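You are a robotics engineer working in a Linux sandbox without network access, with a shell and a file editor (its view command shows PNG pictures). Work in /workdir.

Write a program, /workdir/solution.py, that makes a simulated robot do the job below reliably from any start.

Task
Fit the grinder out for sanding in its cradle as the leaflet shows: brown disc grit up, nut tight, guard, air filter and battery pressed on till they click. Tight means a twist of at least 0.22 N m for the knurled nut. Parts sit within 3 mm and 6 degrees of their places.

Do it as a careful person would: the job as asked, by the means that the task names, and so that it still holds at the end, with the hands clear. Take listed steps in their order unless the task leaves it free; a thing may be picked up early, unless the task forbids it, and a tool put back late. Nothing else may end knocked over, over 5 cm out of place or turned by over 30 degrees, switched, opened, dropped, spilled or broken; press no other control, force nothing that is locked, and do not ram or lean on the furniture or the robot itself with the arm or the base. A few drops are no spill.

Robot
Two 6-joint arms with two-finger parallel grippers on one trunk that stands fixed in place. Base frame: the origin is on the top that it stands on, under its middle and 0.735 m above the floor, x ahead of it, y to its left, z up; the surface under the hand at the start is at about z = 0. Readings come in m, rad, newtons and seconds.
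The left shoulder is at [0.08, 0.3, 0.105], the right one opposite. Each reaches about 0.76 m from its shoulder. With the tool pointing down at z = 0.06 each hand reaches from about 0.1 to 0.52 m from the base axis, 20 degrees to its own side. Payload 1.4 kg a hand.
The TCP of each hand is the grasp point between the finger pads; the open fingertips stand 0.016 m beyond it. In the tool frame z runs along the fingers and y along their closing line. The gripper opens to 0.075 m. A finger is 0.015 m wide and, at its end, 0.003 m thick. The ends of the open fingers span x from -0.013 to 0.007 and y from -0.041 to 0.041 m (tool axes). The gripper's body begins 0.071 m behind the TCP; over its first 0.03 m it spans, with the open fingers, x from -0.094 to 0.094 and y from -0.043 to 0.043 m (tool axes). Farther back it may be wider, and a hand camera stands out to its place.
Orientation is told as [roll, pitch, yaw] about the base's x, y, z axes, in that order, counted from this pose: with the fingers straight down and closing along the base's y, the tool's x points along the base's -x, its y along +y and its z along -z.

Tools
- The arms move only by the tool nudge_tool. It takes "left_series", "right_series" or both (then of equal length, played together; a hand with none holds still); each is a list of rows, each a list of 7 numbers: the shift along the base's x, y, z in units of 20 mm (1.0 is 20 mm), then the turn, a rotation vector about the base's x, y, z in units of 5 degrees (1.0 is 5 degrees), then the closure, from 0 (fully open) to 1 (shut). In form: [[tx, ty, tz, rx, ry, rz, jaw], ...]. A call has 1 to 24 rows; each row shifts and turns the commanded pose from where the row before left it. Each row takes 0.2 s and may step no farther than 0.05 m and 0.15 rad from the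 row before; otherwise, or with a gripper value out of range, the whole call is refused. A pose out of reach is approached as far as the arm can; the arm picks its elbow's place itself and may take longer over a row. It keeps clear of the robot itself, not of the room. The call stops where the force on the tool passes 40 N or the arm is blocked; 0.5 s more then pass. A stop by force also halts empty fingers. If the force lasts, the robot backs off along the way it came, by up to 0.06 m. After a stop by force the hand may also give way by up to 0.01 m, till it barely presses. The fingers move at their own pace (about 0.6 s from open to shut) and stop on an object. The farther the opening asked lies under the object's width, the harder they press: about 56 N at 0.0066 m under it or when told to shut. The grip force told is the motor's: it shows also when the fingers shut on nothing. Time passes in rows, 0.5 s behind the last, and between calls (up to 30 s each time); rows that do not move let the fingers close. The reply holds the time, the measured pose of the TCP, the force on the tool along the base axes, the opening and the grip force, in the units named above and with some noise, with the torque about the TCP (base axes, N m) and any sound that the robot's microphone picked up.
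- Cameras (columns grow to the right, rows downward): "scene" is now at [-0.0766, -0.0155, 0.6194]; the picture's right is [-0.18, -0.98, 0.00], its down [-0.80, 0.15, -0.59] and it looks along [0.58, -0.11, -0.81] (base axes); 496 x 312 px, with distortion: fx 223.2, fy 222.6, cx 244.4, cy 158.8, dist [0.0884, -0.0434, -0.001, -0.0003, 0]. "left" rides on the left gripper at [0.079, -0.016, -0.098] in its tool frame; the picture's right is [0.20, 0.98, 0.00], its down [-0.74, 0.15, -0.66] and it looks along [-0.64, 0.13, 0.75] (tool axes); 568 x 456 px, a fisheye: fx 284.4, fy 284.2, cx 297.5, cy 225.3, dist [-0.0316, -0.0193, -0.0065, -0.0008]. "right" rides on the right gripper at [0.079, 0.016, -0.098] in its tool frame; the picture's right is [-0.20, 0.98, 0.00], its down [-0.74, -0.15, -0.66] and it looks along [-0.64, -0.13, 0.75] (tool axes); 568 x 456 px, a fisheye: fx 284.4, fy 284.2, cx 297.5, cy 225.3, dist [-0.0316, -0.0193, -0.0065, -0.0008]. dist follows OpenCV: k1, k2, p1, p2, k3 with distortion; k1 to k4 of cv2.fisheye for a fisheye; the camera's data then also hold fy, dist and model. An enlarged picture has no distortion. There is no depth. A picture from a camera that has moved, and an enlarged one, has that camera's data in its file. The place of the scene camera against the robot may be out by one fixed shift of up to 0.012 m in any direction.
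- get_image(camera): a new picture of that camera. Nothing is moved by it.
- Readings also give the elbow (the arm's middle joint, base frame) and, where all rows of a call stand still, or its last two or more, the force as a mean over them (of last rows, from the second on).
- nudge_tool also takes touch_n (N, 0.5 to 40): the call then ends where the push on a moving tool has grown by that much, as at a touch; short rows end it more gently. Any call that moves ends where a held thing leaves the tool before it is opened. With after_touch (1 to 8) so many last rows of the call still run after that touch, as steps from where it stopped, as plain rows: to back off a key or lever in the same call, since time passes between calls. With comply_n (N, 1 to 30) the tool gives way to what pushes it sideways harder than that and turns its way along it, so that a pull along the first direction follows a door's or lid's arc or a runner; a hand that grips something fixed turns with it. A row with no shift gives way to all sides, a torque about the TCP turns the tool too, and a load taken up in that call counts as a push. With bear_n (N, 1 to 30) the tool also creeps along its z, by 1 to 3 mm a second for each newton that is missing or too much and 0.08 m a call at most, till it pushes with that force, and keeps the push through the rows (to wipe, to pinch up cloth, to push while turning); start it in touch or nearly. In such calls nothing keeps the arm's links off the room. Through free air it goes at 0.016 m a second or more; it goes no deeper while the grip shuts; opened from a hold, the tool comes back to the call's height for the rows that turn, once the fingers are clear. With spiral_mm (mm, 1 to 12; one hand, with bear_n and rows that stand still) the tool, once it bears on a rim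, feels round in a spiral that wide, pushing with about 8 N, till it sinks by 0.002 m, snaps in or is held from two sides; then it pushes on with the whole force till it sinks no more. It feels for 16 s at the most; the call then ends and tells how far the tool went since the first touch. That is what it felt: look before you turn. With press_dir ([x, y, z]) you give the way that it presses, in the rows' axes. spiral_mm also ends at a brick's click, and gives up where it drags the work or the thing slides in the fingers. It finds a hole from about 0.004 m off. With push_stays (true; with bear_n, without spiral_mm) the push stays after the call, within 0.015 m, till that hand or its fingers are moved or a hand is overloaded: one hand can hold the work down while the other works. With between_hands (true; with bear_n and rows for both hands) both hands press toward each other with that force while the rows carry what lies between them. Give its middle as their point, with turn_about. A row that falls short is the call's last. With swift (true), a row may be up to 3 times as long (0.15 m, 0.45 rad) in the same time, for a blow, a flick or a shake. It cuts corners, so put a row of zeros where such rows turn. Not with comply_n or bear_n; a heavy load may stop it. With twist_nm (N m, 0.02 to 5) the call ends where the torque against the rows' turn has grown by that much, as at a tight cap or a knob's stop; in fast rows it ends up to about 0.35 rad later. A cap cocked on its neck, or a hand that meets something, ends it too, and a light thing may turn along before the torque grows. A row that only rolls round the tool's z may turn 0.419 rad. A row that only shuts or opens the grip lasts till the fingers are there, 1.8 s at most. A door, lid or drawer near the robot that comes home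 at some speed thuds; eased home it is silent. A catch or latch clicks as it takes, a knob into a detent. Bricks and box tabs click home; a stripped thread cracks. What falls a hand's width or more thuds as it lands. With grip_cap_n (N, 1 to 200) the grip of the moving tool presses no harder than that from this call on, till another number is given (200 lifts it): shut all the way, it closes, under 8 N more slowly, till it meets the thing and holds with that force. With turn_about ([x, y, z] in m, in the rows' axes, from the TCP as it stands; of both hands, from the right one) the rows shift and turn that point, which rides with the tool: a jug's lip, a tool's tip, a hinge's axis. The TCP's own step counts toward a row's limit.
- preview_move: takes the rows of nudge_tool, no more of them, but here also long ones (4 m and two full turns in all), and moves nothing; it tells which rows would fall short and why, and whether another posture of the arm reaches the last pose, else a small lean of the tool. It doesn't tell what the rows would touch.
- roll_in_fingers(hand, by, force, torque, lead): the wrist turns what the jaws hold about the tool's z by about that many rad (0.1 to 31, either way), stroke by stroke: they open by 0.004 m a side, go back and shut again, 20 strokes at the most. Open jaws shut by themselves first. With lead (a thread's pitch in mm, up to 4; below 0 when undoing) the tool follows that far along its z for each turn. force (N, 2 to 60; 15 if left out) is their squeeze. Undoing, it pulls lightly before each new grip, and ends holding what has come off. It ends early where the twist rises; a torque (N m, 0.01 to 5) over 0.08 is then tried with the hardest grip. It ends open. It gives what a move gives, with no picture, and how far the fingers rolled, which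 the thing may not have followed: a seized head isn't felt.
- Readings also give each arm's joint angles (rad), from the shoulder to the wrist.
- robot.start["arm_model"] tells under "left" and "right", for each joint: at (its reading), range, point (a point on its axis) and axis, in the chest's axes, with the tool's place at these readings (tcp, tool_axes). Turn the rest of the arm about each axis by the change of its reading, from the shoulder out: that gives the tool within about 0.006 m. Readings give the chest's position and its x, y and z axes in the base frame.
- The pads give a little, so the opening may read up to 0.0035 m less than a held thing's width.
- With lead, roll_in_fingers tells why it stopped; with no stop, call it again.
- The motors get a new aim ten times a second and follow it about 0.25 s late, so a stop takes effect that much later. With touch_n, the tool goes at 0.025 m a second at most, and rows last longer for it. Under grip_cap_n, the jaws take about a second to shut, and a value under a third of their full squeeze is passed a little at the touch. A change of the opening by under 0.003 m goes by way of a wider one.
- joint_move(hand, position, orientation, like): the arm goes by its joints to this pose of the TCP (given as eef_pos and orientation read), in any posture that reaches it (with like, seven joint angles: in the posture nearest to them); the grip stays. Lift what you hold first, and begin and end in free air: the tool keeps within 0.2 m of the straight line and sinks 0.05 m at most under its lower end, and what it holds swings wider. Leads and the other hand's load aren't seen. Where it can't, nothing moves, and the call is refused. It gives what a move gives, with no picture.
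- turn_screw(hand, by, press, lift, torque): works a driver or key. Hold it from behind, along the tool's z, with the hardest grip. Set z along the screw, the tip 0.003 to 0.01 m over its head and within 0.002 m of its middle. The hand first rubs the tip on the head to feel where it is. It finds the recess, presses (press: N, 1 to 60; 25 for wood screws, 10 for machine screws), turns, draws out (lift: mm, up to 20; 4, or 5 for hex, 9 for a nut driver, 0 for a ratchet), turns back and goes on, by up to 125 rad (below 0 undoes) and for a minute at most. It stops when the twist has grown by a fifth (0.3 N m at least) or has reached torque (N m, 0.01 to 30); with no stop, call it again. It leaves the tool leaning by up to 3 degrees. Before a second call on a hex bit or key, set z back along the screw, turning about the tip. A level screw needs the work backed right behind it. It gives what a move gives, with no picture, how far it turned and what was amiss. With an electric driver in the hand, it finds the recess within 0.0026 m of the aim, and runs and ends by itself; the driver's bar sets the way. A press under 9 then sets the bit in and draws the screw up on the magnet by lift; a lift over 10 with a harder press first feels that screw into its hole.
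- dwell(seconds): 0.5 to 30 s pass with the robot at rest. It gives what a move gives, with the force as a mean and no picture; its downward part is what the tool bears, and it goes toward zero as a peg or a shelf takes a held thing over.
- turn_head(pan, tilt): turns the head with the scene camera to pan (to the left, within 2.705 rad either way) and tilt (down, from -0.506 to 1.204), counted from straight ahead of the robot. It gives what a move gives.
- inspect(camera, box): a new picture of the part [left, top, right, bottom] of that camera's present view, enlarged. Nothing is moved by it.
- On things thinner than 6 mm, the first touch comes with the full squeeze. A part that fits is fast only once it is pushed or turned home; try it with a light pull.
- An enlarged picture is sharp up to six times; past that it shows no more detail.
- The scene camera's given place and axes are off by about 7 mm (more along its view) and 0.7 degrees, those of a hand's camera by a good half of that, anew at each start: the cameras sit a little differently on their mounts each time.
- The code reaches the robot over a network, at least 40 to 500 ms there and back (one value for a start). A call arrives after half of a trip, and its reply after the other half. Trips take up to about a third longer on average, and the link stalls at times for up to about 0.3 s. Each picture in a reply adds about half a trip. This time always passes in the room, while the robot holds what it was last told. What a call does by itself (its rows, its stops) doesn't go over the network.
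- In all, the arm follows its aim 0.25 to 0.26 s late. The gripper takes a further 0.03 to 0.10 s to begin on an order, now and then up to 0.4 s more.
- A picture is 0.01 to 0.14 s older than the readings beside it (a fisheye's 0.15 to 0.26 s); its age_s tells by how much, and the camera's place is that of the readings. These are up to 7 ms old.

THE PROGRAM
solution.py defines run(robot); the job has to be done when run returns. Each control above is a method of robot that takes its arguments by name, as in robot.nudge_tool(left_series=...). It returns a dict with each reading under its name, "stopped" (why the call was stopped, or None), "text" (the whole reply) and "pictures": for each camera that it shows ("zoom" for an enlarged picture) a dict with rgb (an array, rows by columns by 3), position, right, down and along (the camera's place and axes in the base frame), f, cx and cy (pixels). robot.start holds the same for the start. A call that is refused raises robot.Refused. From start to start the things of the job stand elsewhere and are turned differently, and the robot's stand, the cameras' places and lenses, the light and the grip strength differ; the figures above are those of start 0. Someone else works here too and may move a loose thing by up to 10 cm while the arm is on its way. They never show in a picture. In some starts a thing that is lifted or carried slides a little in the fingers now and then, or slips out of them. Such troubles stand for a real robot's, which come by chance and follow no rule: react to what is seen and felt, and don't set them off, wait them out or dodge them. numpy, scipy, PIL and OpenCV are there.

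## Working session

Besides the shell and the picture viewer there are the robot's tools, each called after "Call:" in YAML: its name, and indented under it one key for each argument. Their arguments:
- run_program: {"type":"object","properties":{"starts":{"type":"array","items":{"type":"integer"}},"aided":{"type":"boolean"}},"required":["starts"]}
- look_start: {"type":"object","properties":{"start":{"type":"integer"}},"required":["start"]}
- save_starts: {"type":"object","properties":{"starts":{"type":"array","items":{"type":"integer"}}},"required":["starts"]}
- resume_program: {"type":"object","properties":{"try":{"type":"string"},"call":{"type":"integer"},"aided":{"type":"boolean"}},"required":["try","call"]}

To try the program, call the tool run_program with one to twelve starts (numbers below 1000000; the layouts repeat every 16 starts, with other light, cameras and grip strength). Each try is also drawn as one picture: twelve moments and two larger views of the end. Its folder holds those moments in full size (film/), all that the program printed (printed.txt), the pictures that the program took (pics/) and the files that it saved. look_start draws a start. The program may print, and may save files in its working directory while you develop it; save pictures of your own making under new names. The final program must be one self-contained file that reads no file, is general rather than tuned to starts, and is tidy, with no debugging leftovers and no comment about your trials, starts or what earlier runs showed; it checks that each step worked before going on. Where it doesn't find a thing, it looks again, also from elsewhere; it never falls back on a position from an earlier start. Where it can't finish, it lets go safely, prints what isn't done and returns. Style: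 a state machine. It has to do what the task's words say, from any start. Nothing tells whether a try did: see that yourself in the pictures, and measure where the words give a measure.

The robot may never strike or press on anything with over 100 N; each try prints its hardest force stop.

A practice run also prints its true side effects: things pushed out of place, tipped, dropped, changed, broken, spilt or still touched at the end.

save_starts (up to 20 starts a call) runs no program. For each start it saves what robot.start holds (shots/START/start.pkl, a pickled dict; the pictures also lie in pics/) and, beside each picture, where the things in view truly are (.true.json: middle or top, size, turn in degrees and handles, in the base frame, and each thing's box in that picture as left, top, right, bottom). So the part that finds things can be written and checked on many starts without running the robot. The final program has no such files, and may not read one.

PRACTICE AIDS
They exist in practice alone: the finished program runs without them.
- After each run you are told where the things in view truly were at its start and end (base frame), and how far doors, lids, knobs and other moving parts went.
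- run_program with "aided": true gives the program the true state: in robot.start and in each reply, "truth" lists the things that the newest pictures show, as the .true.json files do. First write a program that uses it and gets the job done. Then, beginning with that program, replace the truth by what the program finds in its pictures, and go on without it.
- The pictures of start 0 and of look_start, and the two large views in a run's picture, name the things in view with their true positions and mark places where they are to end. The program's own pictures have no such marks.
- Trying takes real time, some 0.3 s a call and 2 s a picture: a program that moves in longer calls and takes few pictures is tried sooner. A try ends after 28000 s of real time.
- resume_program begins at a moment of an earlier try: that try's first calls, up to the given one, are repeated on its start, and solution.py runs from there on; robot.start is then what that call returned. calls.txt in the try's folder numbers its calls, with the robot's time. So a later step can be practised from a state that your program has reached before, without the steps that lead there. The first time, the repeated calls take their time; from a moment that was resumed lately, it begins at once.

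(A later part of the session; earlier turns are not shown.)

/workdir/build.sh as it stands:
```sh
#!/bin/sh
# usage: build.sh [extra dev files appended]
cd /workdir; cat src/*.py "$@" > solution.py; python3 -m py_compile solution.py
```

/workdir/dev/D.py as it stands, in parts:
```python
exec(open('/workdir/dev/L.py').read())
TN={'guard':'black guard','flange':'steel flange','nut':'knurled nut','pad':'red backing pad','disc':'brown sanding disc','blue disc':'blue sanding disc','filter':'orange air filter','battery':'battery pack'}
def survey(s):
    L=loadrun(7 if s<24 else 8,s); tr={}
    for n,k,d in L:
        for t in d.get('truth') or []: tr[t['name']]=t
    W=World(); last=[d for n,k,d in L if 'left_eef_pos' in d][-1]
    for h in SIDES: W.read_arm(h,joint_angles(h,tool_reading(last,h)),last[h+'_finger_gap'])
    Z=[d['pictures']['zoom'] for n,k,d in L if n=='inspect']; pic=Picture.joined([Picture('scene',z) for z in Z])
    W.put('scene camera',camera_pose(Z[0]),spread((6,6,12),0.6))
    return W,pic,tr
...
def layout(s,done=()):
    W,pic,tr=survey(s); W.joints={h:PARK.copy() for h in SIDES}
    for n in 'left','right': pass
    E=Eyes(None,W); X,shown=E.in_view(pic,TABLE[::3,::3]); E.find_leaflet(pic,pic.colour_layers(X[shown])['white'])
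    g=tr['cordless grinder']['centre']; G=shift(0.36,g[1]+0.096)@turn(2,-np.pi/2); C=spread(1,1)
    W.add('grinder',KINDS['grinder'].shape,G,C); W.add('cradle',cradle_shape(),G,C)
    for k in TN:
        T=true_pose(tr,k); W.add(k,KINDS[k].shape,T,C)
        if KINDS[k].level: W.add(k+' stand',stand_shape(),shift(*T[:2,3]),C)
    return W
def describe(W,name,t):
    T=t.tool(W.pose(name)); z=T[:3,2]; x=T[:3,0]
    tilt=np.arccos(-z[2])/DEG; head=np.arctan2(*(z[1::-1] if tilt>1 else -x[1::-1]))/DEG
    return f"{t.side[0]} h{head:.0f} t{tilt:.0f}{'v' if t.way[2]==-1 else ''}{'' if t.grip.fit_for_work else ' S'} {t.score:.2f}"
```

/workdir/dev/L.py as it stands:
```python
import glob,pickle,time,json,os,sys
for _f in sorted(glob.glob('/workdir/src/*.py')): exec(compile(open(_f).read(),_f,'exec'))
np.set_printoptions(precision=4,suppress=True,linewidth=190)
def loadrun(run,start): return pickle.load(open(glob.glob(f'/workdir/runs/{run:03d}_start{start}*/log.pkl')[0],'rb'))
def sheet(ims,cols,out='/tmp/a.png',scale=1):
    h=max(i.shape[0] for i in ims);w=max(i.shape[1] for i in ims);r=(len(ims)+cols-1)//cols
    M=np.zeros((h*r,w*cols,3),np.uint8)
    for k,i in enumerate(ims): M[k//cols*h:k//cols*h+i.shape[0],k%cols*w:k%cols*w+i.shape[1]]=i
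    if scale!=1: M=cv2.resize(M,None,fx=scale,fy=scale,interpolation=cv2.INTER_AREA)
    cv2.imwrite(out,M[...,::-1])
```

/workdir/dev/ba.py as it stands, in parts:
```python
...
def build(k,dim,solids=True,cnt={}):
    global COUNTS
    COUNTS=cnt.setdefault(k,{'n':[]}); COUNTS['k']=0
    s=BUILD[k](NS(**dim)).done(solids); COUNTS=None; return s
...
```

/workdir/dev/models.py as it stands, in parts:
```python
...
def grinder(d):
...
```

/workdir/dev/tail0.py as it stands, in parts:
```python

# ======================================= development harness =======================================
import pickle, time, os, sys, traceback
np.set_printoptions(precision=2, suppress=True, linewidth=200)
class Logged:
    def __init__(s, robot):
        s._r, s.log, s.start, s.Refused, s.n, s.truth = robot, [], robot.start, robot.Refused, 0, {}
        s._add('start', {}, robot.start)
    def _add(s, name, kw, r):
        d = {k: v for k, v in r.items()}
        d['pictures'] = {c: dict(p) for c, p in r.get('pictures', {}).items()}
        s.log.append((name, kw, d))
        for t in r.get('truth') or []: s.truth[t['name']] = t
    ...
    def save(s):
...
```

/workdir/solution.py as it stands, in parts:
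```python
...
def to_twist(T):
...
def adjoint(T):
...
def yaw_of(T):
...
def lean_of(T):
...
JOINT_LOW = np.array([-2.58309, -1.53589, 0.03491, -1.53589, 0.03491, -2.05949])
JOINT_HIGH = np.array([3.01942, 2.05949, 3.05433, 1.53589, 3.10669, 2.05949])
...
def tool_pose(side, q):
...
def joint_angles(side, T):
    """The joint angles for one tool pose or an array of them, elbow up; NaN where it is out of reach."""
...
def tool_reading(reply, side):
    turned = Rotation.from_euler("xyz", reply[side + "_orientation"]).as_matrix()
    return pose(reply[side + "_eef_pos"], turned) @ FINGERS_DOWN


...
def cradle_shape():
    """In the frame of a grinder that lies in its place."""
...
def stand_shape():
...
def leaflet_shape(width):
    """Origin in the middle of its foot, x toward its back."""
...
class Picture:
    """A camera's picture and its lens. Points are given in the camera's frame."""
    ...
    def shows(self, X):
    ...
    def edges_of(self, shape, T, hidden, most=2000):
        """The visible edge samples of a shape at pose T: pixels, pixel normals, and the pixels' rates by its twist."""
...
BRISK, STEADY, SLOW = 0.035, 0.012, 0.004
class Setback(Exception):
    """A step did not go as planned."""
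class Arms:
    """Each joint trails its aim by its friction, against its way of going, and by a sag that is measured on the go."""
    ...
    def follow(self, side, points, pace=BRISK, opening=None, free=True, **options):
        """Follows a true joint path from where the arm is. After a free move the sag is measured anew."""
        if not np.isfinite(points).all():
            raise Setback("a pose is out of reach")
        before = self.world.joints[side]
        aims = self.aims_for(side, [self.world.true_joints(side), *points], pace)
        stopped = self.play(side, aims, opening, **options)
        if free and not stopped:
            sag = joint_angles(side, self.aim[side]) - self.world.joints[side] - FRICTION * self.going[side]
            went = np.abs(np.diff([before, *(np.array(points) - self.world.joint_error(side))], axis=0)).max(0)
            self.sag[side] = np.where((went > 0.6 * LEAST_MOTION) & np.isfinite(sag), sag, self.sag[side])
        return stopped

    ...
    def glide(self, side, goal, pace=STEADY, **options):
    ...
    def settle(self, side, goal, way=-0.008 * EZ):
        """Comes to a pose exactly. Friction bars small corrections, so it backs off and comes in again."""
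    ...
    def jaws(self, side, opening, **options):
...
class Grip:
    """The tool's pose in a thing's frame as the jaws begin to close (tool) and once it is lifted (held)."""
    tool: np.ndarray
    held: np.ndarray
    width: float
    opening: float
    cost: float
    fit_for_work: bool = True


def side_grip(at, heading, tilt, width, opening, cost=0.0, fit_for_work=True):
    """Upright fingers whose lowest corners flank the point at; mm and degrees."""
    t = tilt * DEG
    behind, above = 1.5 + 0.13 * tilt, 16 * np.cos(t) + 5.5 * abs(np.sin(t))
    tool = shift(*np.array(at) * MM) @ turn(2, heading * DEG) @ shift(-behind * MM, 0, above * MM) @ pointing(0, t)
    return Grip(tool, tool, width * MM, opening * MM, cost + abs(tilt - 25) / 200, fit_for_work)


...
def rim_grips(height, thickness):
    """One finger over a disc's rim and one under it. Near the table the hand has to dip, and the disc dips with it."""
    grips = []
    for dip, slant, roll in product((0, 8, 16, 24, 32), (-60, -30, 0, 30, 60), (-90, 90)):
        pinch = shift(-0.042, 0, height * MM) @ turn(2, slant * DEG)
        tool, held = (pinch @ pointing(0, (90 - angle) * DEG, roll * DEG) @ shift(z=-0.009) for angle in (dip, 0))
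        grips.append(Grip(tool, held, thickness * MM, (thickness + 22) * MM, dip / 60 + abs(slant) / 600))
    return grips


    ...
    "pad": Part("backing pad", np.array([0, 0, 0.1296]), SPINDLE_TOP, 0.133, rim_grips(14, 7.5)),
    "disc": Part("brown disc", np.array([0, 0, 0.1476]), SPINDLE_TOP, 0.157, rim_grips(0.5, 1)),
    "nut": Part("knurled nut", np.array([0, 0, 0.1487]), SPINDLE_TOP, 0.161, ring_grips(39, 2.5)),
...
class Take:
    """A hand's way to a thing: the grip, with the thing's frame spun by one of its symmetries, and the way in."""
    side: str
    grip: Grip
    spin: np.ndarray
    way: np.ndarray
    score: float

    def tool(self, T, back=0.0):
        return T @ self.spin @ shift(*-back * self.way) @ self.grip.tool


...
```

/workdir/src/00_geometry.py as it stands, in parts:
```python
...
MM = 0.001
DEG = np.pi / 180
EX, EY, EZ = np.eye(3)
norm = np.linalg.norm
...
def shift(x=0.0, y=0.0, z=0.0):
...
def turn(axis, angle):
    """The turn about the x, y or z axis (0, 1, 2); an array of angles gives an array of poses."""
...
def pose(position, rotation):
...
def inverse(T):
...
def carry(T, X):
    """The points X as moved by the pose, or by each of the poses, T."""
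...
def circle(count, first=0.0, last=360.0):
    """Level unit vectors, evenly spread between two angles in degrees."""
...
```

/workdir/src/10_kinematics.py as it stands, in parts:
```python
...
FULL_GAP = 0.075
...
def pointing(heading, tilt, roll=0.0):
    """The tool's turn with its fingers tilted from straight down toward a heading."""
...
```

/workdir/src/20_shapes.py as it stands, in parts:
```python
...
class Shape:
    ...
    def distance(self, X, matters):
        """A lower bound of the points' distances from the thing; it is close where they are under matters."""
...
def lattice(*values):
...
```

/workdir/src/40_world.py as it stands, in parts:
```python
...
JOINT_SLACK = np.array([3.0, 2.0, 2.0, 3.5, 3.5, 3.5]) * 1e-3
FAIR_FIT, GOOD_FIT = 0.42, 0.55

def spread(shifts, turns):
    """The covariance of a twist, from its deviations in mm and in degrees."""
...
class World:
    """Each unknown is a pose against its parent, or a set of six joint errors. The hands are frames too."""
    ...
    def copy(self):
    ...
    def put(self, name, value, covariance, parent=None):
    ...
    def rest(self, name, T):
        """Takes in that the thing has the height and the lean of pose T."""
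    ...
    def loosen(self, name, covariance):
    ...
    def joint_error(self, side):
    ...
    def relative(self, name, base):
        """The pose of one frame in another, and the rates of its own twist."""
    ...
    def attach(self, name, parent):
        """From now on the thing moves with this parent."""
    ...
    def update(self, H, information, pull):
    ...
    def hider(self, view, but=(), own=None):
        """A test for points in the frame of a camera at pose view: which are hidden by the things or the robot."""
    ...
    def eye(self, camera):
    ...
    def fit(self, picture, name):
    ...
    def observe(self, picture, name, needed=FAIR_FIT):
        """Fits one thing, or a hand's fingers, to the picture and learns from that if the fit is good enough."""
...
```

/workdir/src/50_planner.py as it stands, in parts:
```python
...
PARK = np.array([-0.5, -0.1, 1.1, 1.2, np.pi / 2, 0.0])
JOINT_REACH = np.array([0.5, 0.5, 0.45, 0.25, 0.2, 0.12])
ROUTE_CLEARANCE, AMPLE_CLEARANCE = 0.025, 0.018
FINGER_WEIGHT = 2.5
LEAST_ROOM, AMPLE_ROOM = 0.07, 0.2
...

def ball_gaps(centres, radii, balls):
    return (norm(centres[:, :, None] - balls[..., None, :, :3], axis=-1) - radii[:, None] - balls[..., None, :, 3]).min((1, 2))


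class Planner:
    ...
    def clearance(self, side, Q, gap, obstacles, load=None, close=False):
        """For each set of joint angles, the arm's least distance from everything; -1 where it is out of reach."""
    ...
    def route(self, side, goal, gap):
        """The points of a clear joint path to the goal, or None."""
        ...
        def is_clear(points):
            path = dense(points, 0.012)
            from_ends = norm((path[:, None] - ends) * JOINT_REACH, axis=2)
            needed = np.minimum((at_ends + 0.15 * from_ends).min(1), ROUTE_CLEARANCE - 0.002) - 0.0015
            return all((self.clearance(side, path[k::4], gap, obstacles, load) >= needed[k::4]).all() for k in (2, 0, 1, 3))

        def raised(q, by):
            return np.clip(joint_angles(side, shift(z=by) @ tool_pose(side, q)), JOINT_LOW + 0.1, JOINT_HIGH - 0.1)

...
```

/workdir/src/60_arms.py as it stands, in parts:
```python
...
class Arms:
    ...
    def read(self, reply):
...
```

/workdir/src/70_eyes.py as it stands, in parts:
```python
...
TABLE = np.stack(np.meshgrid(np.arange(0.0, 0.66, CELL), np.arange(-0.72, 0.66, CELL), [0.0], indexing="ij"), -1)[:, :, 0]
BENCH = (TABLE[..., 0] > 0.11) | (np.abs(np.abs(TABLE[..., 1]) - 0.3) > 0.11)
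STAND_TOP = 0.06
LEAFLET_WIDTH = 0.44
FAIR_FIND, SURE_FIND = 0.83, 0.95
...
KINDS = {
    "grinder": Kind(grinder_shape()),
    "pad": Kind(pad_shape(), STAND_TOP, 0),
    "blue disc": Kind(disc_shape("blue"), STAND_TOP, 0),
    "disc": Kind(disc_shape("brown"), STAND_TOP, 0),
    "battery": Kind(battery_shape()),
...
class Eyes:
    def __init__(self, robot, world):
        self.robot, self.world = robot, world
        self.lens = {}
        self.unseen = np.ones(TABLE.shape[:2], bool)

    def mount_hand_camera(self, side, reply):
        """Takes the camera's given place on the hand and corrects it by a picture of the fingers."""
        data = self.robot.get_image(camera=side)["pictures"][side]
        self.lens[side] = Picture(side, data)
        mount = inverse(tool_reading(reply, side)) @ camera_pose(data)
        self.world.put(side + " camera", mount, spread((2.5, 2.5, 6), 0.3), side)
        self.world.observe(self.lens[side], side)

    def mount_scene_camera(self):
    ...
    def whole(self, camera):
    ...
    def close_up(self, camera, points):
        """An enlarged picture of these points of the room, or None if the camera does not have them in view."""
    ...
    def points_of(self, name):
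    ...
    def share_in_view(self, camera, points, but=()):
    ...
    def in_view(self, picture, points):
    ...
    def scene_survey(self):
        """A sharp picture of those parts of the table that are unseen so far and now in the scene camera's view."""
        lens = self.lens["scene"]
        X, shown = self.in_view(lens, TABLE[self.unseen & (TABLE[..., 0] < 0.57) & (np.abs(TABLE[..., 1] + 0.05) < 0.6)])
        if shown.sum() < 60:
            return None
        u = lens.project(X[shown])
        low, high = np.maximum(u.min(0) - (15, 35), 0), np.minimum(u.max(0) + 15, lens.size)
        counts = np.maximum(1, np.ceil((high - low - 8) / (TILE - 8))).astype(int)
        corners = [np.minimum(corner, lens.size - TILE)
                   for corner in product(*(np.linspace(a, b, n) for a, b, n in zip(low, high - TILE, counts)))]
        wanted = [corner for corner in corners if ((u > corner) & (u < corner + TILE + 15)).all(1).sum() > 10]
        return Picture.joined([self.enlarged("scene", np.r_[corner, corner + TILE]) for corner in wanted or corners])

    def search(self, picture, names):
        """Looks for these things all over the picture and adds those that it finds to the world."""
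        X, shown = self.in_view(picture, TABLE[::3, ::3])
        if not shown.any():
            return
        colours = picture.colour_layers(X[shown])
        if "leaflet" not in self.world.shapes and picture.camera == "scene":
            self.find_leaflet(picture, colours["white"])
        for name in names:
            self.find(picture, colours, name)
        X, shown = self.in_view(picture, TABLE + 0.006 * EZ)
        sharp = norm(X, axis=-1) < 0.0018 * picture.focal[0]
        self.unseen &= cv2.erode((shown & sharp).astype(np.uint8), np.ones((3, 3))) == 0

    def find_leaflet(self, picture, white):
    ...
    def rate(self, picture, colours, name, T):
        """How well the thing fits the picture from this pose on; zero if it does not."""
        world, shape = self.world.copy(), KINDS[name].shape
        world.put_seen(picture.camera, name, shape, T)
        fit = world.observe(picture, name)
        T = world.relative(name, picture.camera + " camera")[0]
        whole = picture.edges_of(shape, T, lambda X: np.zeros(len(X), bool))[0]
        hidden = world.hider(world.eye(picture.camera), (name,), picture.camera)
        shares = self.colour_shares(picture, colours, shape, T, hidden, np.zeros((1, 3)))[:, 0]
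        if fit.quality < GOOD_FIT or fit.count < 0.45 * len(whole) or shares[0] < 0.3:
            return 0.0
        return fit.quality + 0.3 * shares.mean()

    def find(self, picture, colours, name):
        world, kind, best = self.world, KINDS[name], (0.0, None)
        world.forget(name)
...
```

```bash
cd /workdir; cat > src/80_parts.py <<'E'
# ---------------------------------------------------------------------------------------------------------------------
# The parts: how they can be held, where they belong, and the choice among the holds
# ---------------------------------------------------------------------------------------------------------------------

SPINDLE_TOP = 0.164
HOVER = 0.055
TILTS = (-30, -15, 0, 10, 18, 25, 32, 39, 46)
GOOD_TAKE = 0.3


@dataclass
class Grip:
    """The tool's pose in a thing's frame as the jaws begin to close (tool) and once it is lifted (held)."""
    tool: np.ndarray
    held: np.ndarray
    width: float
    opening: float
    cost: float


def side_grip(at, heading, tilt, width, opening, cost=0.0):
    """Upright fingers whose lowest corners flank the point at; mm and degrees."""
    t = tilt * DEG
    behind, above = 1.5 + 0.13 * tilt, 16 * np.cos(t) + 5.5 * abs(np.sin(t))
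    tool = shift(*np.array(at) * MM) @ turn(2, heading * DEG) @ shift(-behind * MM, 0, above * MM) @ pointing(0, t)
    return Grip(tool, tool, width * MM, opening * MM, cost + abs(tilt - 25) / 400)


def ring_grips(width, tips):
    return [side_grip((0, 0, tips), 0, tilt, width, width + 16) for tilt in TILTS]


def tight_ring_grips(width, tips):
    """Narrowly opened fingers, some falling short of the part's middle, to draw it out of a tight place."""
    return [side_grip(-np.sign(tilt) * short * circle(1, heading, heading)[0] + tips * EZ, heading, tilt,
                      width - short ** 2 / 20, width + 7 - short // 4, short / 30)
            for heading, tilt, short in product((0, 7.5), range(-42, 49, 6), (0, 4, 8)) if abs(tilt) > 20 or not short]


def guard_grips():
    return [side_grip(57 * circle(1, at, at)[0] + 32 * EZ, at + across, tilt, 2, 24)
            for at, across, tilt in product(range(-72, 73, 18), (-90, 90), TILTS[2:])]


def battery_grips():
    return ([side_grip((4, 0, 74), heading, tilt, 62.6, 75) for heading, tilt in product((0, 180), TILTS)]
            + [side_grip((5.5, 0, 83), heading, tilt, 44.1, 58, 0.1) for heading, tilt in product((-90, 90), TILTS)])


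def rim_grips(height, thickness):
    """One finger over a disc's rim and one under it. Near the table the hand has to dip, and the disc dips with it."""
    grips = []
    for dip, slant, roll in product((0, 16, 24, 32, 40), range(-60, 61, 20), (-90, 90)):
        pinch = shift(-0.042, 0, height * MM) @ turn(2, slant * DEG)
        tool, held = (pinch @ pointing(0, (90 - angle) * DEG, roll * DEG) @ shift(z=-0.009) for angle in (dip, 0))
        grips.append(Grip(tool, held, thickness * MM, (thickness + 16 + dip * 0.4) * MM, dip / 80))
    return grips


@dataclass
class Part:
    """seat: its place on the grinder. entry, release: the heights there at which it first touches and is let go.
    It is fitted with one of the grips; the spare grips only serve to move it to a better place."""
    title: str
    seat: tuple
    entry: float
    release: float
    grips: list
    spare_grips: list = ()
    clicks: bool = False

    def at(self, height):
        return shift(*self.seat[:2], height)


PARTS = {
    "guard": Part("guard", (0, 0, 0.106), 0.1217, 0.107, guard_grips(), clicks=True),
    "flange": Part("steel flange", (0, 0, 0.1218), SPINDLE_TOP, 0.126, ring_grips(38, 1), tight_ring_grips(38, 1)),
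    "pad": Part("backing pad", (0, 0, 0.1296), SPINDLE_TOP, 0.133, rim_grips(14, 7.5)),
    "disc": Part("brown disc", (0, 0, 0.1476), SPINDLE_TOP, 0.158, rim_grips(0.5, 1)),
    "nut": Part("knurled nut", (0, 0, 0.1487), SPINDLE_TOP, 0.161, ring_grips(39, 2.5), tight_ring_grips(39, 2.5)),
    "filter": Part("air filter", (0.152, 0, 0.0583), 0.0987, 0.059, [side_grip((0, 0, 25), 0, t, 56.8, 75) for t in TILTS],
                   [side_grip((0, 0, 34), 90, t, 41.8, 60, 0.1) for t in TILTS], clicks=True),
    "battery": Part("battery", (0.2404, 0, 0.028), 0.0981, 0.029, battery_grips(), clicks=True),
}


@dataclass
class Take:
    """A hand's way to a thing: the grip, with the thing's frame spun by one of its symmetries, and the way in."""
    side: str
    grip: Grip
    spin: np.ndarray
    way: np.ndarray
    score: float
    direct: bool

    def tool(self, T, back=0.0):
        return T @ self.spin @ shift(*-back * self.way) @ self.grip.tool

    def way_in(self, T):
        return [self.tool(T, back * HOVER) for back in (0, 0.25, 0.55, 1)]


def spins_of(name):
    count = KINDS[name].symmetry or 24
    return turn(2, np.arange(count) * 2 * np.pi / count)


def raised(heights):
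    return np.array([shift(z=height) for height in heights])


def freed(width):
    return min(width + 0.005, FULL_GAP)


class Chooser:
    def __init__(self, world, planner):
        self.world, self.planner = world, planner

    def put_ease(self, name, side, held, width, places, heights):
        """For each of the places, how easily this hold lowers the part through the heights and lets go at the first."""
        poses = places[:, None] @ raised(heights) @ held
        tools = np.concatenate([poses[:, :1], poses, poses[:, :1] @ shift(z=-0.03)], 1)
        gaps = [freed(width), *[width] * len(heights), freed(width)]
        return self.planner.ease(side, tools, gaps, self.planner.obstacles((name,)))

    def seat_ease(self, name, side, held, width):
        """The same for each spin of the part on its seat."""
        part, top = PARTS[name], max(PARTS[name].entry, SPINDLE_TOP if name == "guard" else 0)
        places = self.world.pose("grinder") @ part.at(0) @ spins_of(name)
        return self.put_ease(name, side, held, width, places, (part.release, (part.release + top) / 2, top, top + 0.022))

    def seating_grips(self, name):
        """The sides and grips with which the part can be fitted, and how easily."""
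        holds = {grip.held.tobytes(): grip for grip in PARTS[name].grips}
        ease = {(side, key): self.seat_ease(name, side, grip.held, grip.width).max()
                for side in SIDES for key, grip in holds.items()}
        options = [(side, grip, ease[side, grip.held.tobytes()]) for side in SIDES for grip in PARTS[name].grips]
        return [option for option in options if option[2] > 0.05]

    def takes(self, name, T, options, direct):
        """The ways to take the part from pose T with these sides and grips, the best first."""
        obstacles, takes = self.planner.obstacles((name,)) + [(KINDS[name].shape, T)], []
        for side in SIDES:
            some = [Take(side, grip, spin, way, score, direct) for hand, grip, score in options if hand == side
                    for spin in spins_of(name) for way in (grip.tool[:3, 2], -EZ)[:1 if KINDS[name].level else 2]]
            if not some:
                continue
            tools, gaps = np.array([take.way_in(T) for take in some]), [[take.grip.opening] for take in some]
            for take, ease in zip(some, self.planner.ease(side, tools, gaps, obstacles)):
                if ease > 0:
                    take.score = min(ease, take.score) + 0.1 * (ease + take.score) - take.grip.cost
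                    takes.append(take)
        return sorted(takes, key=lambda take: -take.score)

    def best_takes(self, name, may_shift):
        """Ways that lead straight to the seat; where those are poor, ways to move the part to a better place first."""
        part, T = PARTS[name], self.world.pose(name)
        takes = self.takes(name, T, self.seating_grips(name), True)
        for grips in (part.grips, part.spare_grips):
            if not takes or (takes[0].score < GOOD_TAKE and may_shift):
                takes += self.takes(name, T, [(side, grip, 0.6) for side in SIDES for grip in grips], False)
                takes.sort(key=lambda take: -take.score - 0.1 * take.direct)
        return takes

    def resting_place(self, name, side, held, width):
        """A free place on the table to which this hold can bring the part, and from which it is easy to fit."""
        shape, obstacles = KINDS[name].shape, self.planner.obstacles((name,))
        spots = np.array(lattice(np.arange(0.14, 0.46, 0.04), np.arange(-0.4, 0.25, 0.04), [0.02]))
        room = np.min([spots[:, 2] + 0.13, *(thing.distance(carry(inverse(T), spots), 1.0) for thing, T in obstacles)], 0)
        room -= norm(shape.skin[:, :2], axis=1).max()
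        appeal = np.minimum(room, 0.09) - 0.15 * norm(spots[:, :2] - (0.26, -0.12), axis=1)
        options, best = sorted(self.seating_grips(name), key=lambda option: option[1].cost - option[2])[:24], (-9, None)
        spots, appeal = spots[room > 0.02], appeal[room > 0.02]
        for _ in range(min(5, len(spots))):
            spot = spots[appeal.argmax()]
            appeal -= 0.05 * (norm(spots - spot, axis=1) < 0.09)
            places = shift(*spot[:2]) @ turn(2, np.arange(0, 360, 20) * DEG)
            eases = self.put_ease(name, side, held, width, places, (0, 0.025, HOVER))
            for k in np.argsort(-eases)[:len(places) if KINDS[name].symmetry else 1]:
                if eases[k] > max(best[0], 0):
                    takes = self.takes(name, places[k], options, True)
                    best = max(best, (min(eases[k], takes[0].score if takes else -1), places[k]), key=lambda pair: pair[0])
            if best[0] > 0.7:
                break
        return best[1]


E
cat > /tmp/b.py <<'E'
exec(open('/workdir/dev/D.py').read())
for s in map(int,sys.argv[1:]):
    W=layout(s); P=Planner(W); C=Chooser(W,P); out=[]
    for name,part in PARTS.items():
        t0=time.time(); ts=C.best_takes(name,not KINDS[name].level)
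        o=f"{name[:4]} "+(describe(W,name,ts[0]) if ts else 'NONE')
        if ts and not ts[0].direct:
            t=ts[0]; T=C.resting_place(name,t.side,t.spin@t.grip.held,t.grip.width)
            if T is None: o+=' NO PLACE'
            else:
                W.value[name]=T; ts=C.best_takes(name,False); o+=f' -> {T[0,3]:.2f},{T[1,3]:.2f} '+describe(W,name,ts[0])
        out.append(o+f' ({time.time()-t0:.0f}s)'); W.value[name]=W.pose('grinder')@shift(*part.seat)
    print(s-16,' | '.join(out))
E
sed -i "s/'' if t.grip.fit_for_work else ' S'/'' if t.direct else ' S'/" dev/D.py
export OMP_NUM_THREADS=1; python3 /tmp/b.py 16 17 18 19 20 21 22 23 > /tmp/o1 & python3 /tmp/b.py 24 25 26 27 28 29 30 31 > /tmp/o2; wait; cat /tmp/o1 /tmp/o2
```

```text
0 guar r h-125 t39v 0.48 (6s) | flan l h-85 t32v 0.93 (1s) | pad l h-75 t58 0.80 (3s) | disc l h-15 t50 0.06 (3s) | nut l h-121 t32v 0.45 (1s) | filt r h-135 t15 0.45 (1s) | batt r h4 t25 S 0.75 -> 0.18,-0.04 r h30 t25 0.55 (7s)
1 guar l h-119 t46 0.56 (7s) | flan r h63 t42v S 0.58 -> 0.18,0.08 l h-100 t32v 0.93 (8s) | pad l h-20 t50 0.59 (2s) | disc l h-15 t50 0.06 (2s) | nut r h83 t32 1.18 (1s) | filt r h14 t25v 0.76 (1s) | batt r h-54 t46v 0.33 (2s)
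2 guar r h68 t39 0.90 (7s) | flan l h-26 t32 0.93 (2s) | pad l h-20 t50 0.59 (2s) | disc l h-15 t50 0.06 (2s) | nut r h95 t39 1.08 (1s) | filt l h20 t39v S 0.62 -> 0.18,0.08 r h0 t25v 0.76 (2s) | batt r h68 t32 S 0.73 -> 0.26,-0.28 r h30 t25 0.55 (6s)
3 guar l h-64 t25 S 0.76 -> 0.22,0.12 l h-110 t39 0.84 (19s) | flan l h86 t0v S 0.53 -> 0.18,-0.08 l h-135 t32v 0.93 (7s) | pad l h-20 t50 0.59 (2s) | disc l h-15 t50 0.06 (2s) | nut r h98 t46 0.41 (1s) | filt r h142 t32 0.75 (1s) | batt r h58 t32 0.53 (1s)
4 guar r h144 t39 0.90 (5s) | flan r h8 t39 0.82 (1s) | pad l h-20 t50 0.59 (2s) | disc l h-15 t50 0.06 (1s) | nut r h-61 t32 1.18 (1s) | filt r h2 t32 0.75 (1s) | batt r h87 t32v 0.49 (1s)
5 guar r h5 t25 S 0.76 -> 0.34,-0.40 r h-96 t39v 0.90 (17s) | flan r h12 t39v 0.84 (1s) | pad l h-20 t50 0.59 (1s) | disc l h-15 t50 0.06 (1s) | nut l h-123 t25v 1.20 (1s) | filt r h92 t25 0.76 (1s) | batt r h64 t25 S 0.75 -> 0.26,-0.28 r h30 t25 0.55 (7s)
6 guar r h2 t25 S 0.76 -> 0.26,-0.32 r h64 t39v 0.90 (19s) | flan l h-153 t32v 0.93 (1s) | pad l h-20 t50 0.59 (2s) | disc l h-15 t50 0.06 (2s) | nut l h-10 t32 1.18 (1s) | filt r h145 t18 0.65 (1s) | batt r h77 t46v 0.40 (2s)
7 guar r h-55 t25 S 0.76 -> 0.18,-0.00 l h12 t32v 0.95 (18s) | flan NONE (4s) | pad l h-20 t50 0.59 (2s) | disc l h-15 t50 0.06 (2s) | nut r h69 t32 1.18 (1s) | filt r h-46 t25v 0.76 (1s) | batt r h-10 t46 0.33 (2s)
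8 guar l h-75 t32 1.04 (7s) | flan l h37 t32v 0.93 (2s) | pad l h-20 t50 0.59 (2s) | disc l h-15 t50 0.06 (2s) | nut l h-94 t30 S 0.49 -> 0.18,-0.08 l h-135 t25v 1.20 (9s) | filt r h-34 t25v 0.74 (1s) | batt r h-4 t46 0.33 (2s)
9 guar r h19 t25 S 0.76 -> 0.22,-0.16 r h84 t39v 0.90 (20s) | flan NONE (6s) | pad l h-20 t50 0.59 (2s) | disc l h-15 t50 0.06 (2s) | nut r h14 t32 1.18 (1s) | filt r h-79 t25 0.76 (1s) | batt r h61 t25 S 0.75 -> 0.26,-0.28 r h30 t25 0.55 (7s)
10 guar r h24 t25v S 0.76 -> 0.34,-0.28 l h-62 t46 1.15 (15s) | flan l h-103 t32 0.93 (1s) | pad l h-30 t58 0.38 (1s) | disc l h-60 t58 -0.07 (1s) | nut l h-90 t18 S 0.38 -> 0.18,0.04 l h-130 t25v 1.20 (7s) | filt r h53 t25 0.76 (1s) | batt r h50 t25 S 0.66 -> 0.26,-0.20 r h-20 t39v 1.07 (5s)
11 guar r h-72 t25 S 0.76 -> 0.38,-0.36 r h-56 t46v 0.67 (19s) | flan l h-51 t32 0.93 (1s) | pad l h-45 t58 0.38 (2s) | disc l h-10 t50 0.03 (2s) | nut l h-42 t25 1.20 (2s) | filt r h104 t25 0.76 (1s) | batt r h41 t25 0.55 (2s)
12 guar r h-61 t46v 0.65 (4s) | flan l h-161 t32v 0.93 (1s) | pad l h-20 t50 0.59 (1s) | disc l h-15 t50 0.06 (1s) | nut l h-11 t32 1.18 (1s) | filt r h-17 t25 0.76 (1s) | batt r h-51 t39 0.48 (1s)
13 guar r h11 t39v 0.71 (5s) | flan l h-103 t32v 0.93 (2s) | pad l h-20 t50 0.59 (2s) | disc l h-15 t50 0.06 (2s) | nut r h-44 t32 1.18 (1s) | filt r h104 t18v 0.48 (1s) | batt r h46 t25 S 0.75 -> 0.26,-0.28 r h30 t25 0.55 (7s)
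14 guar r h-0 t32v 1.08 (7s) | flan NONE (4s) | pad l h-80 t58 0.80 (2s) | disc l h-90 t74 0.16 (3s) | nut r h-45 t25 1.20 (1s) | filt l h-70 t25 S 0.76 -> 0.22,-0.20 r h120 t15 0.06 (3s) | batt r h-84 t39v S 0.72 -> 0.18,-0.08 r h30 t25 0.55 (6s)
15 guar r h2 t32 1.10 (7s) | flan r h10 t32 0.93 (1s) | pad l h-80 t58 0.80 (3s) | disc l h-90 t74 0.16 (3s) | nut r h-52 t25 1.20 (1s) | filt r h-122 t0v S 0.46 -> 0.22,-0.20 r h-20 t15 0.07 (3s) | batt r h31 t46v 0.40 (2s)
```

```bash
cd /workdir
python3 - <<'E'
s=open('src/80_parts.py').read()
s=s.replace("(part.release, (part.release + top) / 2, top, top + 0.022))","(part.release, (part.release + top) / 2, top + 0.008))")
open('src/80_parts.py','w').write(s)

s=open('src/40_world.py').read()
s+='''    def track(self, picture, name, upsets, needed=FAIR_FIT):
        """Like observe, for a thing that may have been shifted; upsets are covariances, from the least on."""
        fits = []
        for upset in upsets:
            twin = self.copy()
            twin.loosen(name, upset)
            fits.append(twin.fit(picture, name))
            if fits[0][0].quality > SURE_FIT:
                break
        best = max(fit.quality for fit, _ in fits)
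        (fit, H), upset = next(pair for pair in zip(fits, upsets) if pair[0][0].quality >= best - 0.04)
        if fit.quality >= needed:
            self.loosen(name, upset)
            self.update(H, fit.information, fit.pull)
        return fit


'''
s=s.replace("        return fit\n\n\n    def track","        return fit\n\n    def track").replace("FAIR_FIT, GOOD_FIT = 0.42, 0.55","FAIR_FIT, GOOD_FIT, SURE_FIT = 0.42, 0.55, 0.74")
open('src/40_world.py','w').write(s)

s=open('src/50_planner.py').read()
s=s.replace('''def ball_gaps(''','''def near_as_can(side, T):
    """The joint angles for a tool pose, kept off their limits."""
    return np.clip(joint_angles(side, T), JOINT_LOW + LEAST_ROOM + 0.02, JOINT_HIGH - LEAST_ROOM - 0.02)


def ball_gaps(''')
s=s.replace('''            return np.clip(joint_angles(side, shift(z=by) @ tool_pose(side, q)), JOINT_LOW + 0.1, JOINT_HIGH - 0.1)''','''            return near_as_can(side, shift(z=by) @ tool_pose(side, q))''')
s=s.replace('''            from_ends = norm((path[:, None] - ends) * JOINT_REACH, axis=2)
''','''            tips = tool_pose(side, path)[:, :3, 3]
            funnels = tips[[0, -1], 2] + 1.5 * norm(tips[:, None, :2] - tips[[0, -1], :2], axis=2) - 0.015
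            if (tips[:, 2] < np.minimum(funnels.min(1), CRUISING_HEIGHT)).any():
                return False
            from_ends = norm((path[:, None] - ends) * JOINT_REACH, axis=2)
''').replace("FINGER_WEIGHT = 2.5","CRUISING_HEIGHT = 0.14\nFINGER_WEIGHT = 2.5")
open('src/50_planner.py','w').write(s)

s=open('src/70_eyes.py').read()
s=s.replace('''    def mount_hand_camera(self, side, reply):
        """Takes the camera's given place on the hand and corrects it by a picture of the fingers."""
        data = self.robot.get_image(camera=side)["pictures"][side]
''','''    def mount_hand_camera(self, side, reply):
        """Takes the camera's given place on the hand and corrects it by a picture of the fingers."""
        data = reply["pictures"][side]
''')
s=s.replace('''    def search(self, picture, names):''','''    def viewpoints(self, planner):
        """Arm postures from which a hand's camera shows the unseen cells, the most telling first."""
        cells, views = TABLE[self.unseen] + 0.005 * EZ, []
        if not len(cells):
            return views
        cells = cells[::len(cells) // 200 + 1]
        for side, target in product(SIDES, cells[::len(cells) // 6 + 1]):
            tools = np.array([shift(*target) @ pointing(heading * DEG, tilt * DEG) @ shift(0.02, 0, -back)
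                              for heading in range(0, 360, 30) for tilt, back in ((10, 0.15), (25, 0.18), (40, 0.21))])
            Q = joint_angles(side, tools)
            for q in Q[planner.clearance(side, Q, FULL_GAP, planner.obstacles()) > 0.02]:
                twin = self.world.copy()
                twin.joints[side] = q - twin.joint_error(side)
                X, shown = Eyes(None, twin).in_view(self.lens[side], cells)
                views.append(((shown & self.sharp(self.lens[side], X)).mean(), side, q))
        return sorted((view for view in views if view[0] > 0), key=lambda view: -view[0])

    @staticmethod
    def sharp(picture, X):
        return norm(X, axis=-1) < 0.0016 * picture.focal[0]

    def search(self, picture, names):''')
s=s.replace('''        sharp = norm(X, axis=-1) < 0.0018 * picture.focal[0]
        self.unseen &= cv2.erode((shown & sharp).astype(np.uint8), np.ones((3, 3))) == 0
''','''        self.unseen &= cv2.erode((shown & self.sharp(picture, X)).astype(np.uint8), np.ones((3, 3))) == 0
        self.drop_taken_cells()

    def drop_taken_cells(self):
        """No part can have its middle right next to another thing's foot."""
        for name, shape in self.world.shapes.items():
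            cells = carry(inverse(self.world.pose(name)), TABLE[self.unseen] + 0.005 * EZ)
            self.unseen[self.unseen] = shape.distance(cells, 0.02) > 0.012
''')
s=s.replace('''BENCH = (TABLE[..., 0] > 0.11) | (np.abs(np.abs(TABLE[..., 1]) - 0.3) > 0.11)
''','''BENCH = (TABLE[..., 0] > 0.11) | (np.abs(np.abs(TABLE[..., 1]) - 0.3) > 0.11)
WORK_AREA = BENCH & (np.abs(TABLE[..., 0] - 0.32) < 0.26) & (np.abs(TABLE[..., 1] + 0.05) < 0.6)
''').replace("self.unseen = np.ones(TABLE.shape[:2], bool)","self.unseen = WORK_AREA.copy()").replace("TABLE[self.unseen & (TABLE[..., 0] < 0.57) & (np.abs(TABLE[..., 1] + 0.05) < 0.6)]","TABLE[self.unseen]")
open('src/70_eyes.py','w').write(s)
E
cat > src/90_job.py <<'E'
# ---------------------------------------------------------------------------------------------------------------------
# The job
# ---------------------------------------------------------------------------------------------------------------------

AT_REST = (spread((0.1, 0.1, 0.01), (0.01, 0.01, 0.1)), spread((6, 6, 0.1), (0.1, 0.1, 6)))
IN_CRADLE = (spread(0.05, 0.03), spread((3, 1, 0.7), (1.5, 0.3, 0.5)))
IN_FINGERS = (spread((0.1, 0.03, 0.1), (0.05, 0.2, 0.05)), spread((4, 0.5, 4), (2, 8, 2)))
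MOST_SETBACKS = 8


class Job:
    """A state machine: each state is a method that returns the next one."""

    def __init__(self, robot):
        self.world = World()
        self.arms, self.eyes = Arms(robot, self.world), Eyes(robot, self.world)
        self.planner = Planner(self.world)
        self.chooser = Chooser(self.world, self.planner)
        self.to_do = list(PARTS)
        self.side, self.take, self.spin = "left", None, np.eye(4)
        self.shifts = self.setbacks = 0

    def run(self):
        state = self.survey
        while state:
            try:
                state = state()
            except Setback as setback:
                state = self.recover(setback)

    @property
    def name(self):
        return self.to_do[0]

    @property
    def part(self):
        return PARTS[self.name]

    # Means that the states share

    def travel(self, side, goal, opening=None):
        """Takes an arm to these joint angles, once the other is out of its way."""
        if side != self.side:
            self.travel(self.side, PARK)
            self.side = side
        if not np.isfinite(goal).all():
            raise Setback("a pose is out of reach")
        way = self.planner.route(side, goal, max(self.world.gap[side], opening or 0))
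        if way is None:
            raise Setback("no clear way was found")
        if self.arms.follow(side, way[1:], opening=opening):
            raise Setback("the arm was stopped on its way")

    def look_about(self, picture):
        """Learns from all the standing things that a picture shows."""
        for name in ("grinder", "cradle", *KINDS.keys() - {"grinder"}):
            if name in self.world.shapes and not self.world.parent[name]:
                if self.eyes.share_in_view(picture.camera, self.eyes.points_of(name), (name,)) > 0.35:
                    self.world.observe(picture, name, GOOD_FIT)

    def hunt(self, names):
        """Looks at the unseen parts of the table, by the scene camera and then by hand, till these things are found."""
        def missing():
            return [name for name in names if name not in self.world.shapes]

        picture = self.eyes.scene_survey()
        if picture:
            self.eyes.search(picture, missing())
        for _ in range(6):
            views = self.eyes.viewpoints(self.planner) if missing() else []
            if not views:
                break
            self.travel(*views[0][1:], FULL_GAP)
            picture = self.eyes.whole(self.side)
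            self.look_about(picture)
            self.eyes.search(picture, missing())
        return not missing()

    def upsets_in_hand(self):
        rates = adjoint(inverse(self.world.value[self.name]))
        return [rates @ upset @ rates.T for upset in IN_FINGERS]

    def check_hold(self):
        if self.world.gap[self.side] < self.take.grip.width - 0.006:
            raise Setback(f"the {self.part.title} is not in the hand")

    def look_at_seat(self, *cameras):
        """Measures the held part against the grinder."""
        world, part = self.world, self.part
        self.check_hold()
        around = carry(world.pose("grinder"), np.array(lattice((-0.03, 0.03), (-0.03, 0.03), (0.09, 0.13))) + (*part.seat[:2], 0))
        for camera in cameras:
            picture = self.eyes.close_up(camera, np.vstack([self.eyes.points_of(self.name), around]))
            if picture:
                world.track(picture, "grinder", IN_CRADLE)
                world.track(picture, self.name, self.upsets_in_hand())

    def tool_over_seat(self, height):
        return self.world.pose("grinder") @ self.part.at(height) @ self.spin @ inverse(self.world.value[self.name])

    def off_seat(self):
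        """The part's place against its seat, in the grinder's axes."""
        return self.world.relative(self.name, "grinder")[0][:3, 3] - self.part.seat

    def let_go(self, parent):
        self.world.attach(self.name, parent)
        self.arms.jaws(self.side, freed(self.world.gap[self.side]))
        self.arms.glide(self.side, self.world.pose(self.side) @ shift(z=-0.035))

    # The states

    def survey(self):
        for side in SIDES:
            self.eyes.mount_hand_camera(side, self.arms.reply)
        for side in SIDES:
            self.arms.follow(side, [np.r_[self.world.joints[side][0], PARK[1:]], PARK])
        self.eyes.mount_scene_camera()
        self.hunt(KINDS)
        return self.find

    def find(self):
        for name in ("grinder", self.name):
            if name not in self.world.shapes and not self.hunt([name]):
                self.eyes.unseen = WORK_AREA.copy()
                raise Setback(f"the {name} was not found")
        return self.approach

    def approach(self):
        world, name = self.world, self.name
        takes = self.chooser.best_takes(name, self.shifts < 2 and not KINDS[name].level)
        if not takes:
            raise Setback(f"the {self.part.title} cannot be gripped where it lies")
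        self.take = take = takes[0]
        self.travel(take.side, joint_angles(take.side, take.tool(world.pose(name), HOVER)), take.grip.opening)
        picture = self.eyes.whole(self.side)
        self.look_about(picture)
        if world.track(picture, name, AT_REST, GOOD_FIT).quality < GOOD_FIT:
            raise Setback(f"the {self.part.title} is no longer where it was")
        return self.grasp

    def grasp(self):
        world, arms, name, side, take = self.world, self.arms, self.name, self.side, self.take
        arms.glide(side, take.tool(world.pose(name), 0.028))
        if world.track(self.eyes.close_up(side, self.eyes.points_of(name)), name, AT_REST).quality < FAIR_FIT:
            raise Setback(f"the {self.part.title} is no longer where it was")
        way = [take.tool(world.pose(name), back) for back in (0.022, 0.015, 0.008, 0)]
        if arms.follow(side, joint_angles(side, np.array(way)), SLOW, free=False):
            raise Setback("the hand was stopped on its way in")
        if KINDS[name].level:
            arms.jaws(side, 0.0, grip_cap_n=10)
            arms.glide(side, shift(z=0.03) @ world.pose(side), SLOW, free=False)
        arms.jaws(side, 0.0, grip_cap_n=200)
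        self.check_hold()
        held = take.spin @ take.grip.held
        world.put(name, inverse(held), adjoint(held) @ spread((3, 0.7, 3), (1.5, 4, 1.5)) @ adjoint(held).T, side)
        return self.lift

    def lift(self):
        world, side = self.world, self.side
        here = world.pose(side)
        ways = [joint_angles(side, np.array([shift(*way * k) @ here for k in (0.02, 0.035, HOVER)])) for way in (EZ, -here[:3, 2])]
        obstacles, load = self.planner.obstacles(), self.planner.load(side)
        way = max(ways, key=lambda Q: min(0.01, self.planner.clearance(side, Q, world.gap[side], obstacles, load).min()))
        self.arms.follow(side, way, STEADY)
        self.check_hold()
        picture = self.eyes.close_up(side, self.eyes.points_of(self.name))
        if world.track(picture, self.name, self.upsets_in_hand()).quality < FAIR_FIT:
            raise Setback(f"the {self.part.title} is not seen in the hand")
        return self.carry if self.take.direct else self.set_aside

    def set_aside(self):
        world, name, side = self.world, self.name, self.side
        self.shifts += 1
        place = self.chooser.resting_place(name, side, inverse(world.value[name]), world.gap[side])
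        if place is None:
            raise Setback(f"there is no room to put the {self.part.title} down")
        self.travel(side, joint_angles(side, shift(z=0.03) @ place @ inverse(world.value[name])))
        self.check_hold()
        world.track(self.eyes.close_up(side, self.eyes.points_of(name)), name, self.upsets_in_hand())
        self.arms.glide(side, shift(z=-0.002) @ place @ inverse(world.value[name]), SLOW, free=False)
        self.let_go(None)
        world.loosen(name, spread(2, 2))
        world.rest(name, place)
        self.arms.glide(side, shift(z=0.02) @ world.pose(side))
        return self.approach

    def carry(self):
        world, name, side, part = self.world, self.name, self.side, self.part
        eases = self.chooser.seat_ease(name, side, inverse(world.value[name]), world.gap[side])
        if eases.max() <= 0:
            raise Setback(f"the {part.title} cannot be fitted as it is held")
        self.spin = spins_of(name)[np.argmax(eases + 0.1 * (np.roll(eases, 1) + np.roll(eases, -1)))]
        top = max(part.entry, SPINDLE_TOP if name == "guard" else 0)
        self.travel(side, near_as_can(side, self.tool_over_seat(top + 0.025)))
        self.look_at_seat("scene", side)
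        return self.align

    def align(self):
        side, height = self.side, self.part.entry + 0.004
        self.arms.glide(side, self.tool_over_seat(height + 0.004), SLOW)
        self.look_at_seat(side, "scene")
        for _ in range(4):
            self.arms.settle(side, self.tool_over_seat(height))
            if norm(self.off_seat()[:2]) < 0.8 * MM:
                break
        self.look_at_seat(side)
        return self.insert

    def insert(self):
        side, part = self.side, self.part
        self.arms.glide(side, self.tool_over_seat(max(part.release, part.entry - 0.008)), SLOW, free=False)
        self.look_at_seat(side)
        return None

    def recover(self, setback):
        print(setback)
        return None


def run(robot):
    Job(robot).run()
E
cat > dev/tail.py <<'E'
TN={'guard':'black guard','flange':'steel flange','nut':'knurled nut','pad':'red backing pad','disc':'brown sanding disc','blue disc':'blue sanding disc','filter':'orange air filter','battery':'battery pack','grinder':'cordless grinder'}
DEV={'stop':None,'resume':None,'only':None,'script':None}
_J=[None,None]; _T0=time.time()
def say(*a): print(f"[{_J[1].n:3d} {time.time()-_T0:4.0f}s]",*a,flush=True)
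def _overlay(W,pic,name,q):
    if not hasattr(pic,'im'): pic.im=pic.rgb.copy(); pic.n=_J[1].n; pic.k=0
    T=W.relative(name,pic.camera+' camera')[0]
    u=pic.edges_of(W.shape(name),T,W.hider(W.eye(pic.camera),(name,),pic.camera))[0]
    for p in u: cv2.circle(pic.im,tuple(int(round(v*16)) for v in p),10,(0,255,0) if q>=FAIR_FIT else (255,0,255),-1,cv2.LINE_AA,4)
    pic.k+=1; cv2.putText(pic.im,f"{pic.n} {name} {q:.2f}",(3,13*pic.k),0,0.45,(255,255,0),1)
    os.makedirs('ov',exist_ok=True); cv2.imwrite(f"ov/{pic.n:03d}.jpg",pic.im[...,::-1])
def _wrap_fit(m):
    f0=getattr(World,m)
    def f(W,pic,name,*a,**k):
        if W is not _J[0].world: return f0(W,pic,name,*a,**k)
        c=pic.camera+' camera'; before=W.relative(name,c)[0]; fit=f0(W,pic,name,*a,**k); d=to_twist(inverse(before)@W.relative(name,c)[0])
        say(f"    {m} {pic.camera} {name} q{fit.quality:.2f} n{fit.count} d",d[:3]*1000,d[3:]/DEG); _overlay(W,pic,name,fit.quality)
        return fit
    setattr(World,m,f)
for _m in('observe','track'): _wrap_fit(_m)
def status():
    J,R=_J; o=''
    if J.to_do and J.name in J.world.shapes and 'grinder' in J.world.shapes:
        T,H=J.world.relative(J.name,'grinder'); sd=np.sqrt(np.diag(H@J.world.covariance@H.T))
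        if norm(J.off_seat()[:2])<0.03: o+=f" off {J.off_seat()*1000} sd {sd[:3]*1000} lean {lean_of(T)/DEG:.1f} yaw {yaw_of(T)/DEG:.1f}"
        t=R.log[-1][2].get('truth') or []; t=R.truth.get(TN[J.name])
        if t: o+=f" TRUE {np.array(t['centre'])*1000} z{t['foot_top_z'][0]*1000:.0f} tilt {t['tilt']} yaw {t['yaw']}"
    return o+f" gap {J.world.gap[J.side]*1000:.1f} F {np.array(J.arms.reply[J.side+'_force'])}"
def _wrap(cls,m,show):
    f0=getattr(cls,m)
    def f(s,*a,**k):
        r=f0(s,*a,**k); show(s,a,k,r); return r
    setattr(cls,m,f)
_wrap(Job,'look_at_seat',lambda s,a,k,r: say('  seat',status()))
def _played(s,a,k,r):
    txt=[l for l in s.reply['text'].split('\n') if not l.startswith(('left_','right_','clock','chest','head','left joints','right joints'))]
    if r or txt: say('  PLAY',r,txt)
_wrap(Arms,'play',_played)
def checkpoint(state):
    J,R=_J; W=J.world; os.makedirs('cp',exist_ok=True)
    take=J.take and dict(vars(J.take),grip=vars(J.take.grip))
    d=dict(state=state,world={k:v for k,v in vars(W).items() if k!='shapes'},shapes=list(W.shapes),leaf=W.shapes['leaflet'].high[1]*2000 if 'leaflet' in W.shapes else 0,
      arms={k:v for k,v in vars(J.arms).items() if k not in('robot','world','reply')},unseen=J.eyes.unseen,lens={c:dict(rgb=np.zeros_like(p.rgb),f=p.focal[0],fy=p.focal[1],cx=p.centre[0],cy=p.centre[1],model=p.model,dist=p.dist) for c,p in J.eyes.lens.items()},
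      job={k:v for k,v in vars(J).items() if k not in('world','arms','eyes','planner','chooser','take')},take=take,n=R.n,truth=R.truth)
    import gzip; pickle.dump(d,gzip.open(f'cp/{R.n:03d}.gz','wb'))
def restore(blob):
    import gzip,base64
    J,R=_J; d=pickle.loads(gzip.decompress(base64.b64decode(blob))); W=J.world; W.__dict__.update(d['world'])
    W.shapes={n:KINDS[n].shape if n in KINDS else cradle_shape() if n=='cradle' else leaflet_shape(d['leaf']) if n=='leaflet' else stand_shape() for n in d['shapes']}
    J.arms.__dict__.update(d['arms']); J.eyes.unseen=d['unseen']; J.eyes.lens={c:Picture(c,p) for c,p in d['lens'].items()}
    J.__dict__.update(d['job']); R.n=d['n']; R.truth=d['truth']
    if d['take']: J.take=Take(**dict(d['take'],grip=Grip(**d['take']['grip'])))
    return d['state']
def run(robot):
    R=Logged(robot); 
    if DEV['resume']:
        class A0: start=dict(robot.start)
        if 'left_eef_pos' not in robot.start: R.start=dict({s+k:v for s in SIDES for k,v in(('_eef_pos',[.4,0,.1]),('_orientation',[0,0,0]),('_finger_gap',0.07),('_force',[0,0,0]))},text='')
    J=Job(R); _J[:]=J,R
    if DEV['only']: J.to_do=list(DEV['only'])
    state=getattr(J,restore(DEV['resume'])) if DEV['resume'] else J.survey
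    try:
        if DEV['script']: state=DEV['script'](J,state)
        while state:
            checkpoint(state.__name__)
            say('==',state.__name__,J.to_do[:1],J.side,status() if J.to_do else '')
            if DEV['stop'] and DEV['stop'](J,state.__name__): break
            try: state=state()
            except Setback as e: say('SETBACK',e); state=J.recover(e)
    finally: R.save()
E
cat > go.py <<'E'
#!/usr/bin/env python3
"""go.py [-r run call] [-c 'python code appended'] [-f file]: builds the development solution.py"""
import sys,glob,base64,subprocess
a=sys.argv[1:]; extra=''
while a:
    if a[0]=='-r':
        d=glob.glob(f'/workdir/runs/{a[1]}*')[0]; f=f'{d}/cp/{int(a[2]):03d}.gz'; extra+=f"\nDEV['resume']={base64.b64encode(open(f,'rb').read())!r}\n"; print(d); a=a[3:]
    elif a[0]=='-c': extra+='\n'+a[1]+'\n'; a=a[2:]
    elif a[0]=='-f': extra+='\n'+open(a[1]).read(); a=a[2:]
open('/tmp/extra.py','w').write(extra); subprocess.run('/workdir/build.sh dev/tail0.py dev/tail.py /tmp/extra.py',shell=True)
E
chmod +x go.py; ./go.py
```

```text
(no output)
```

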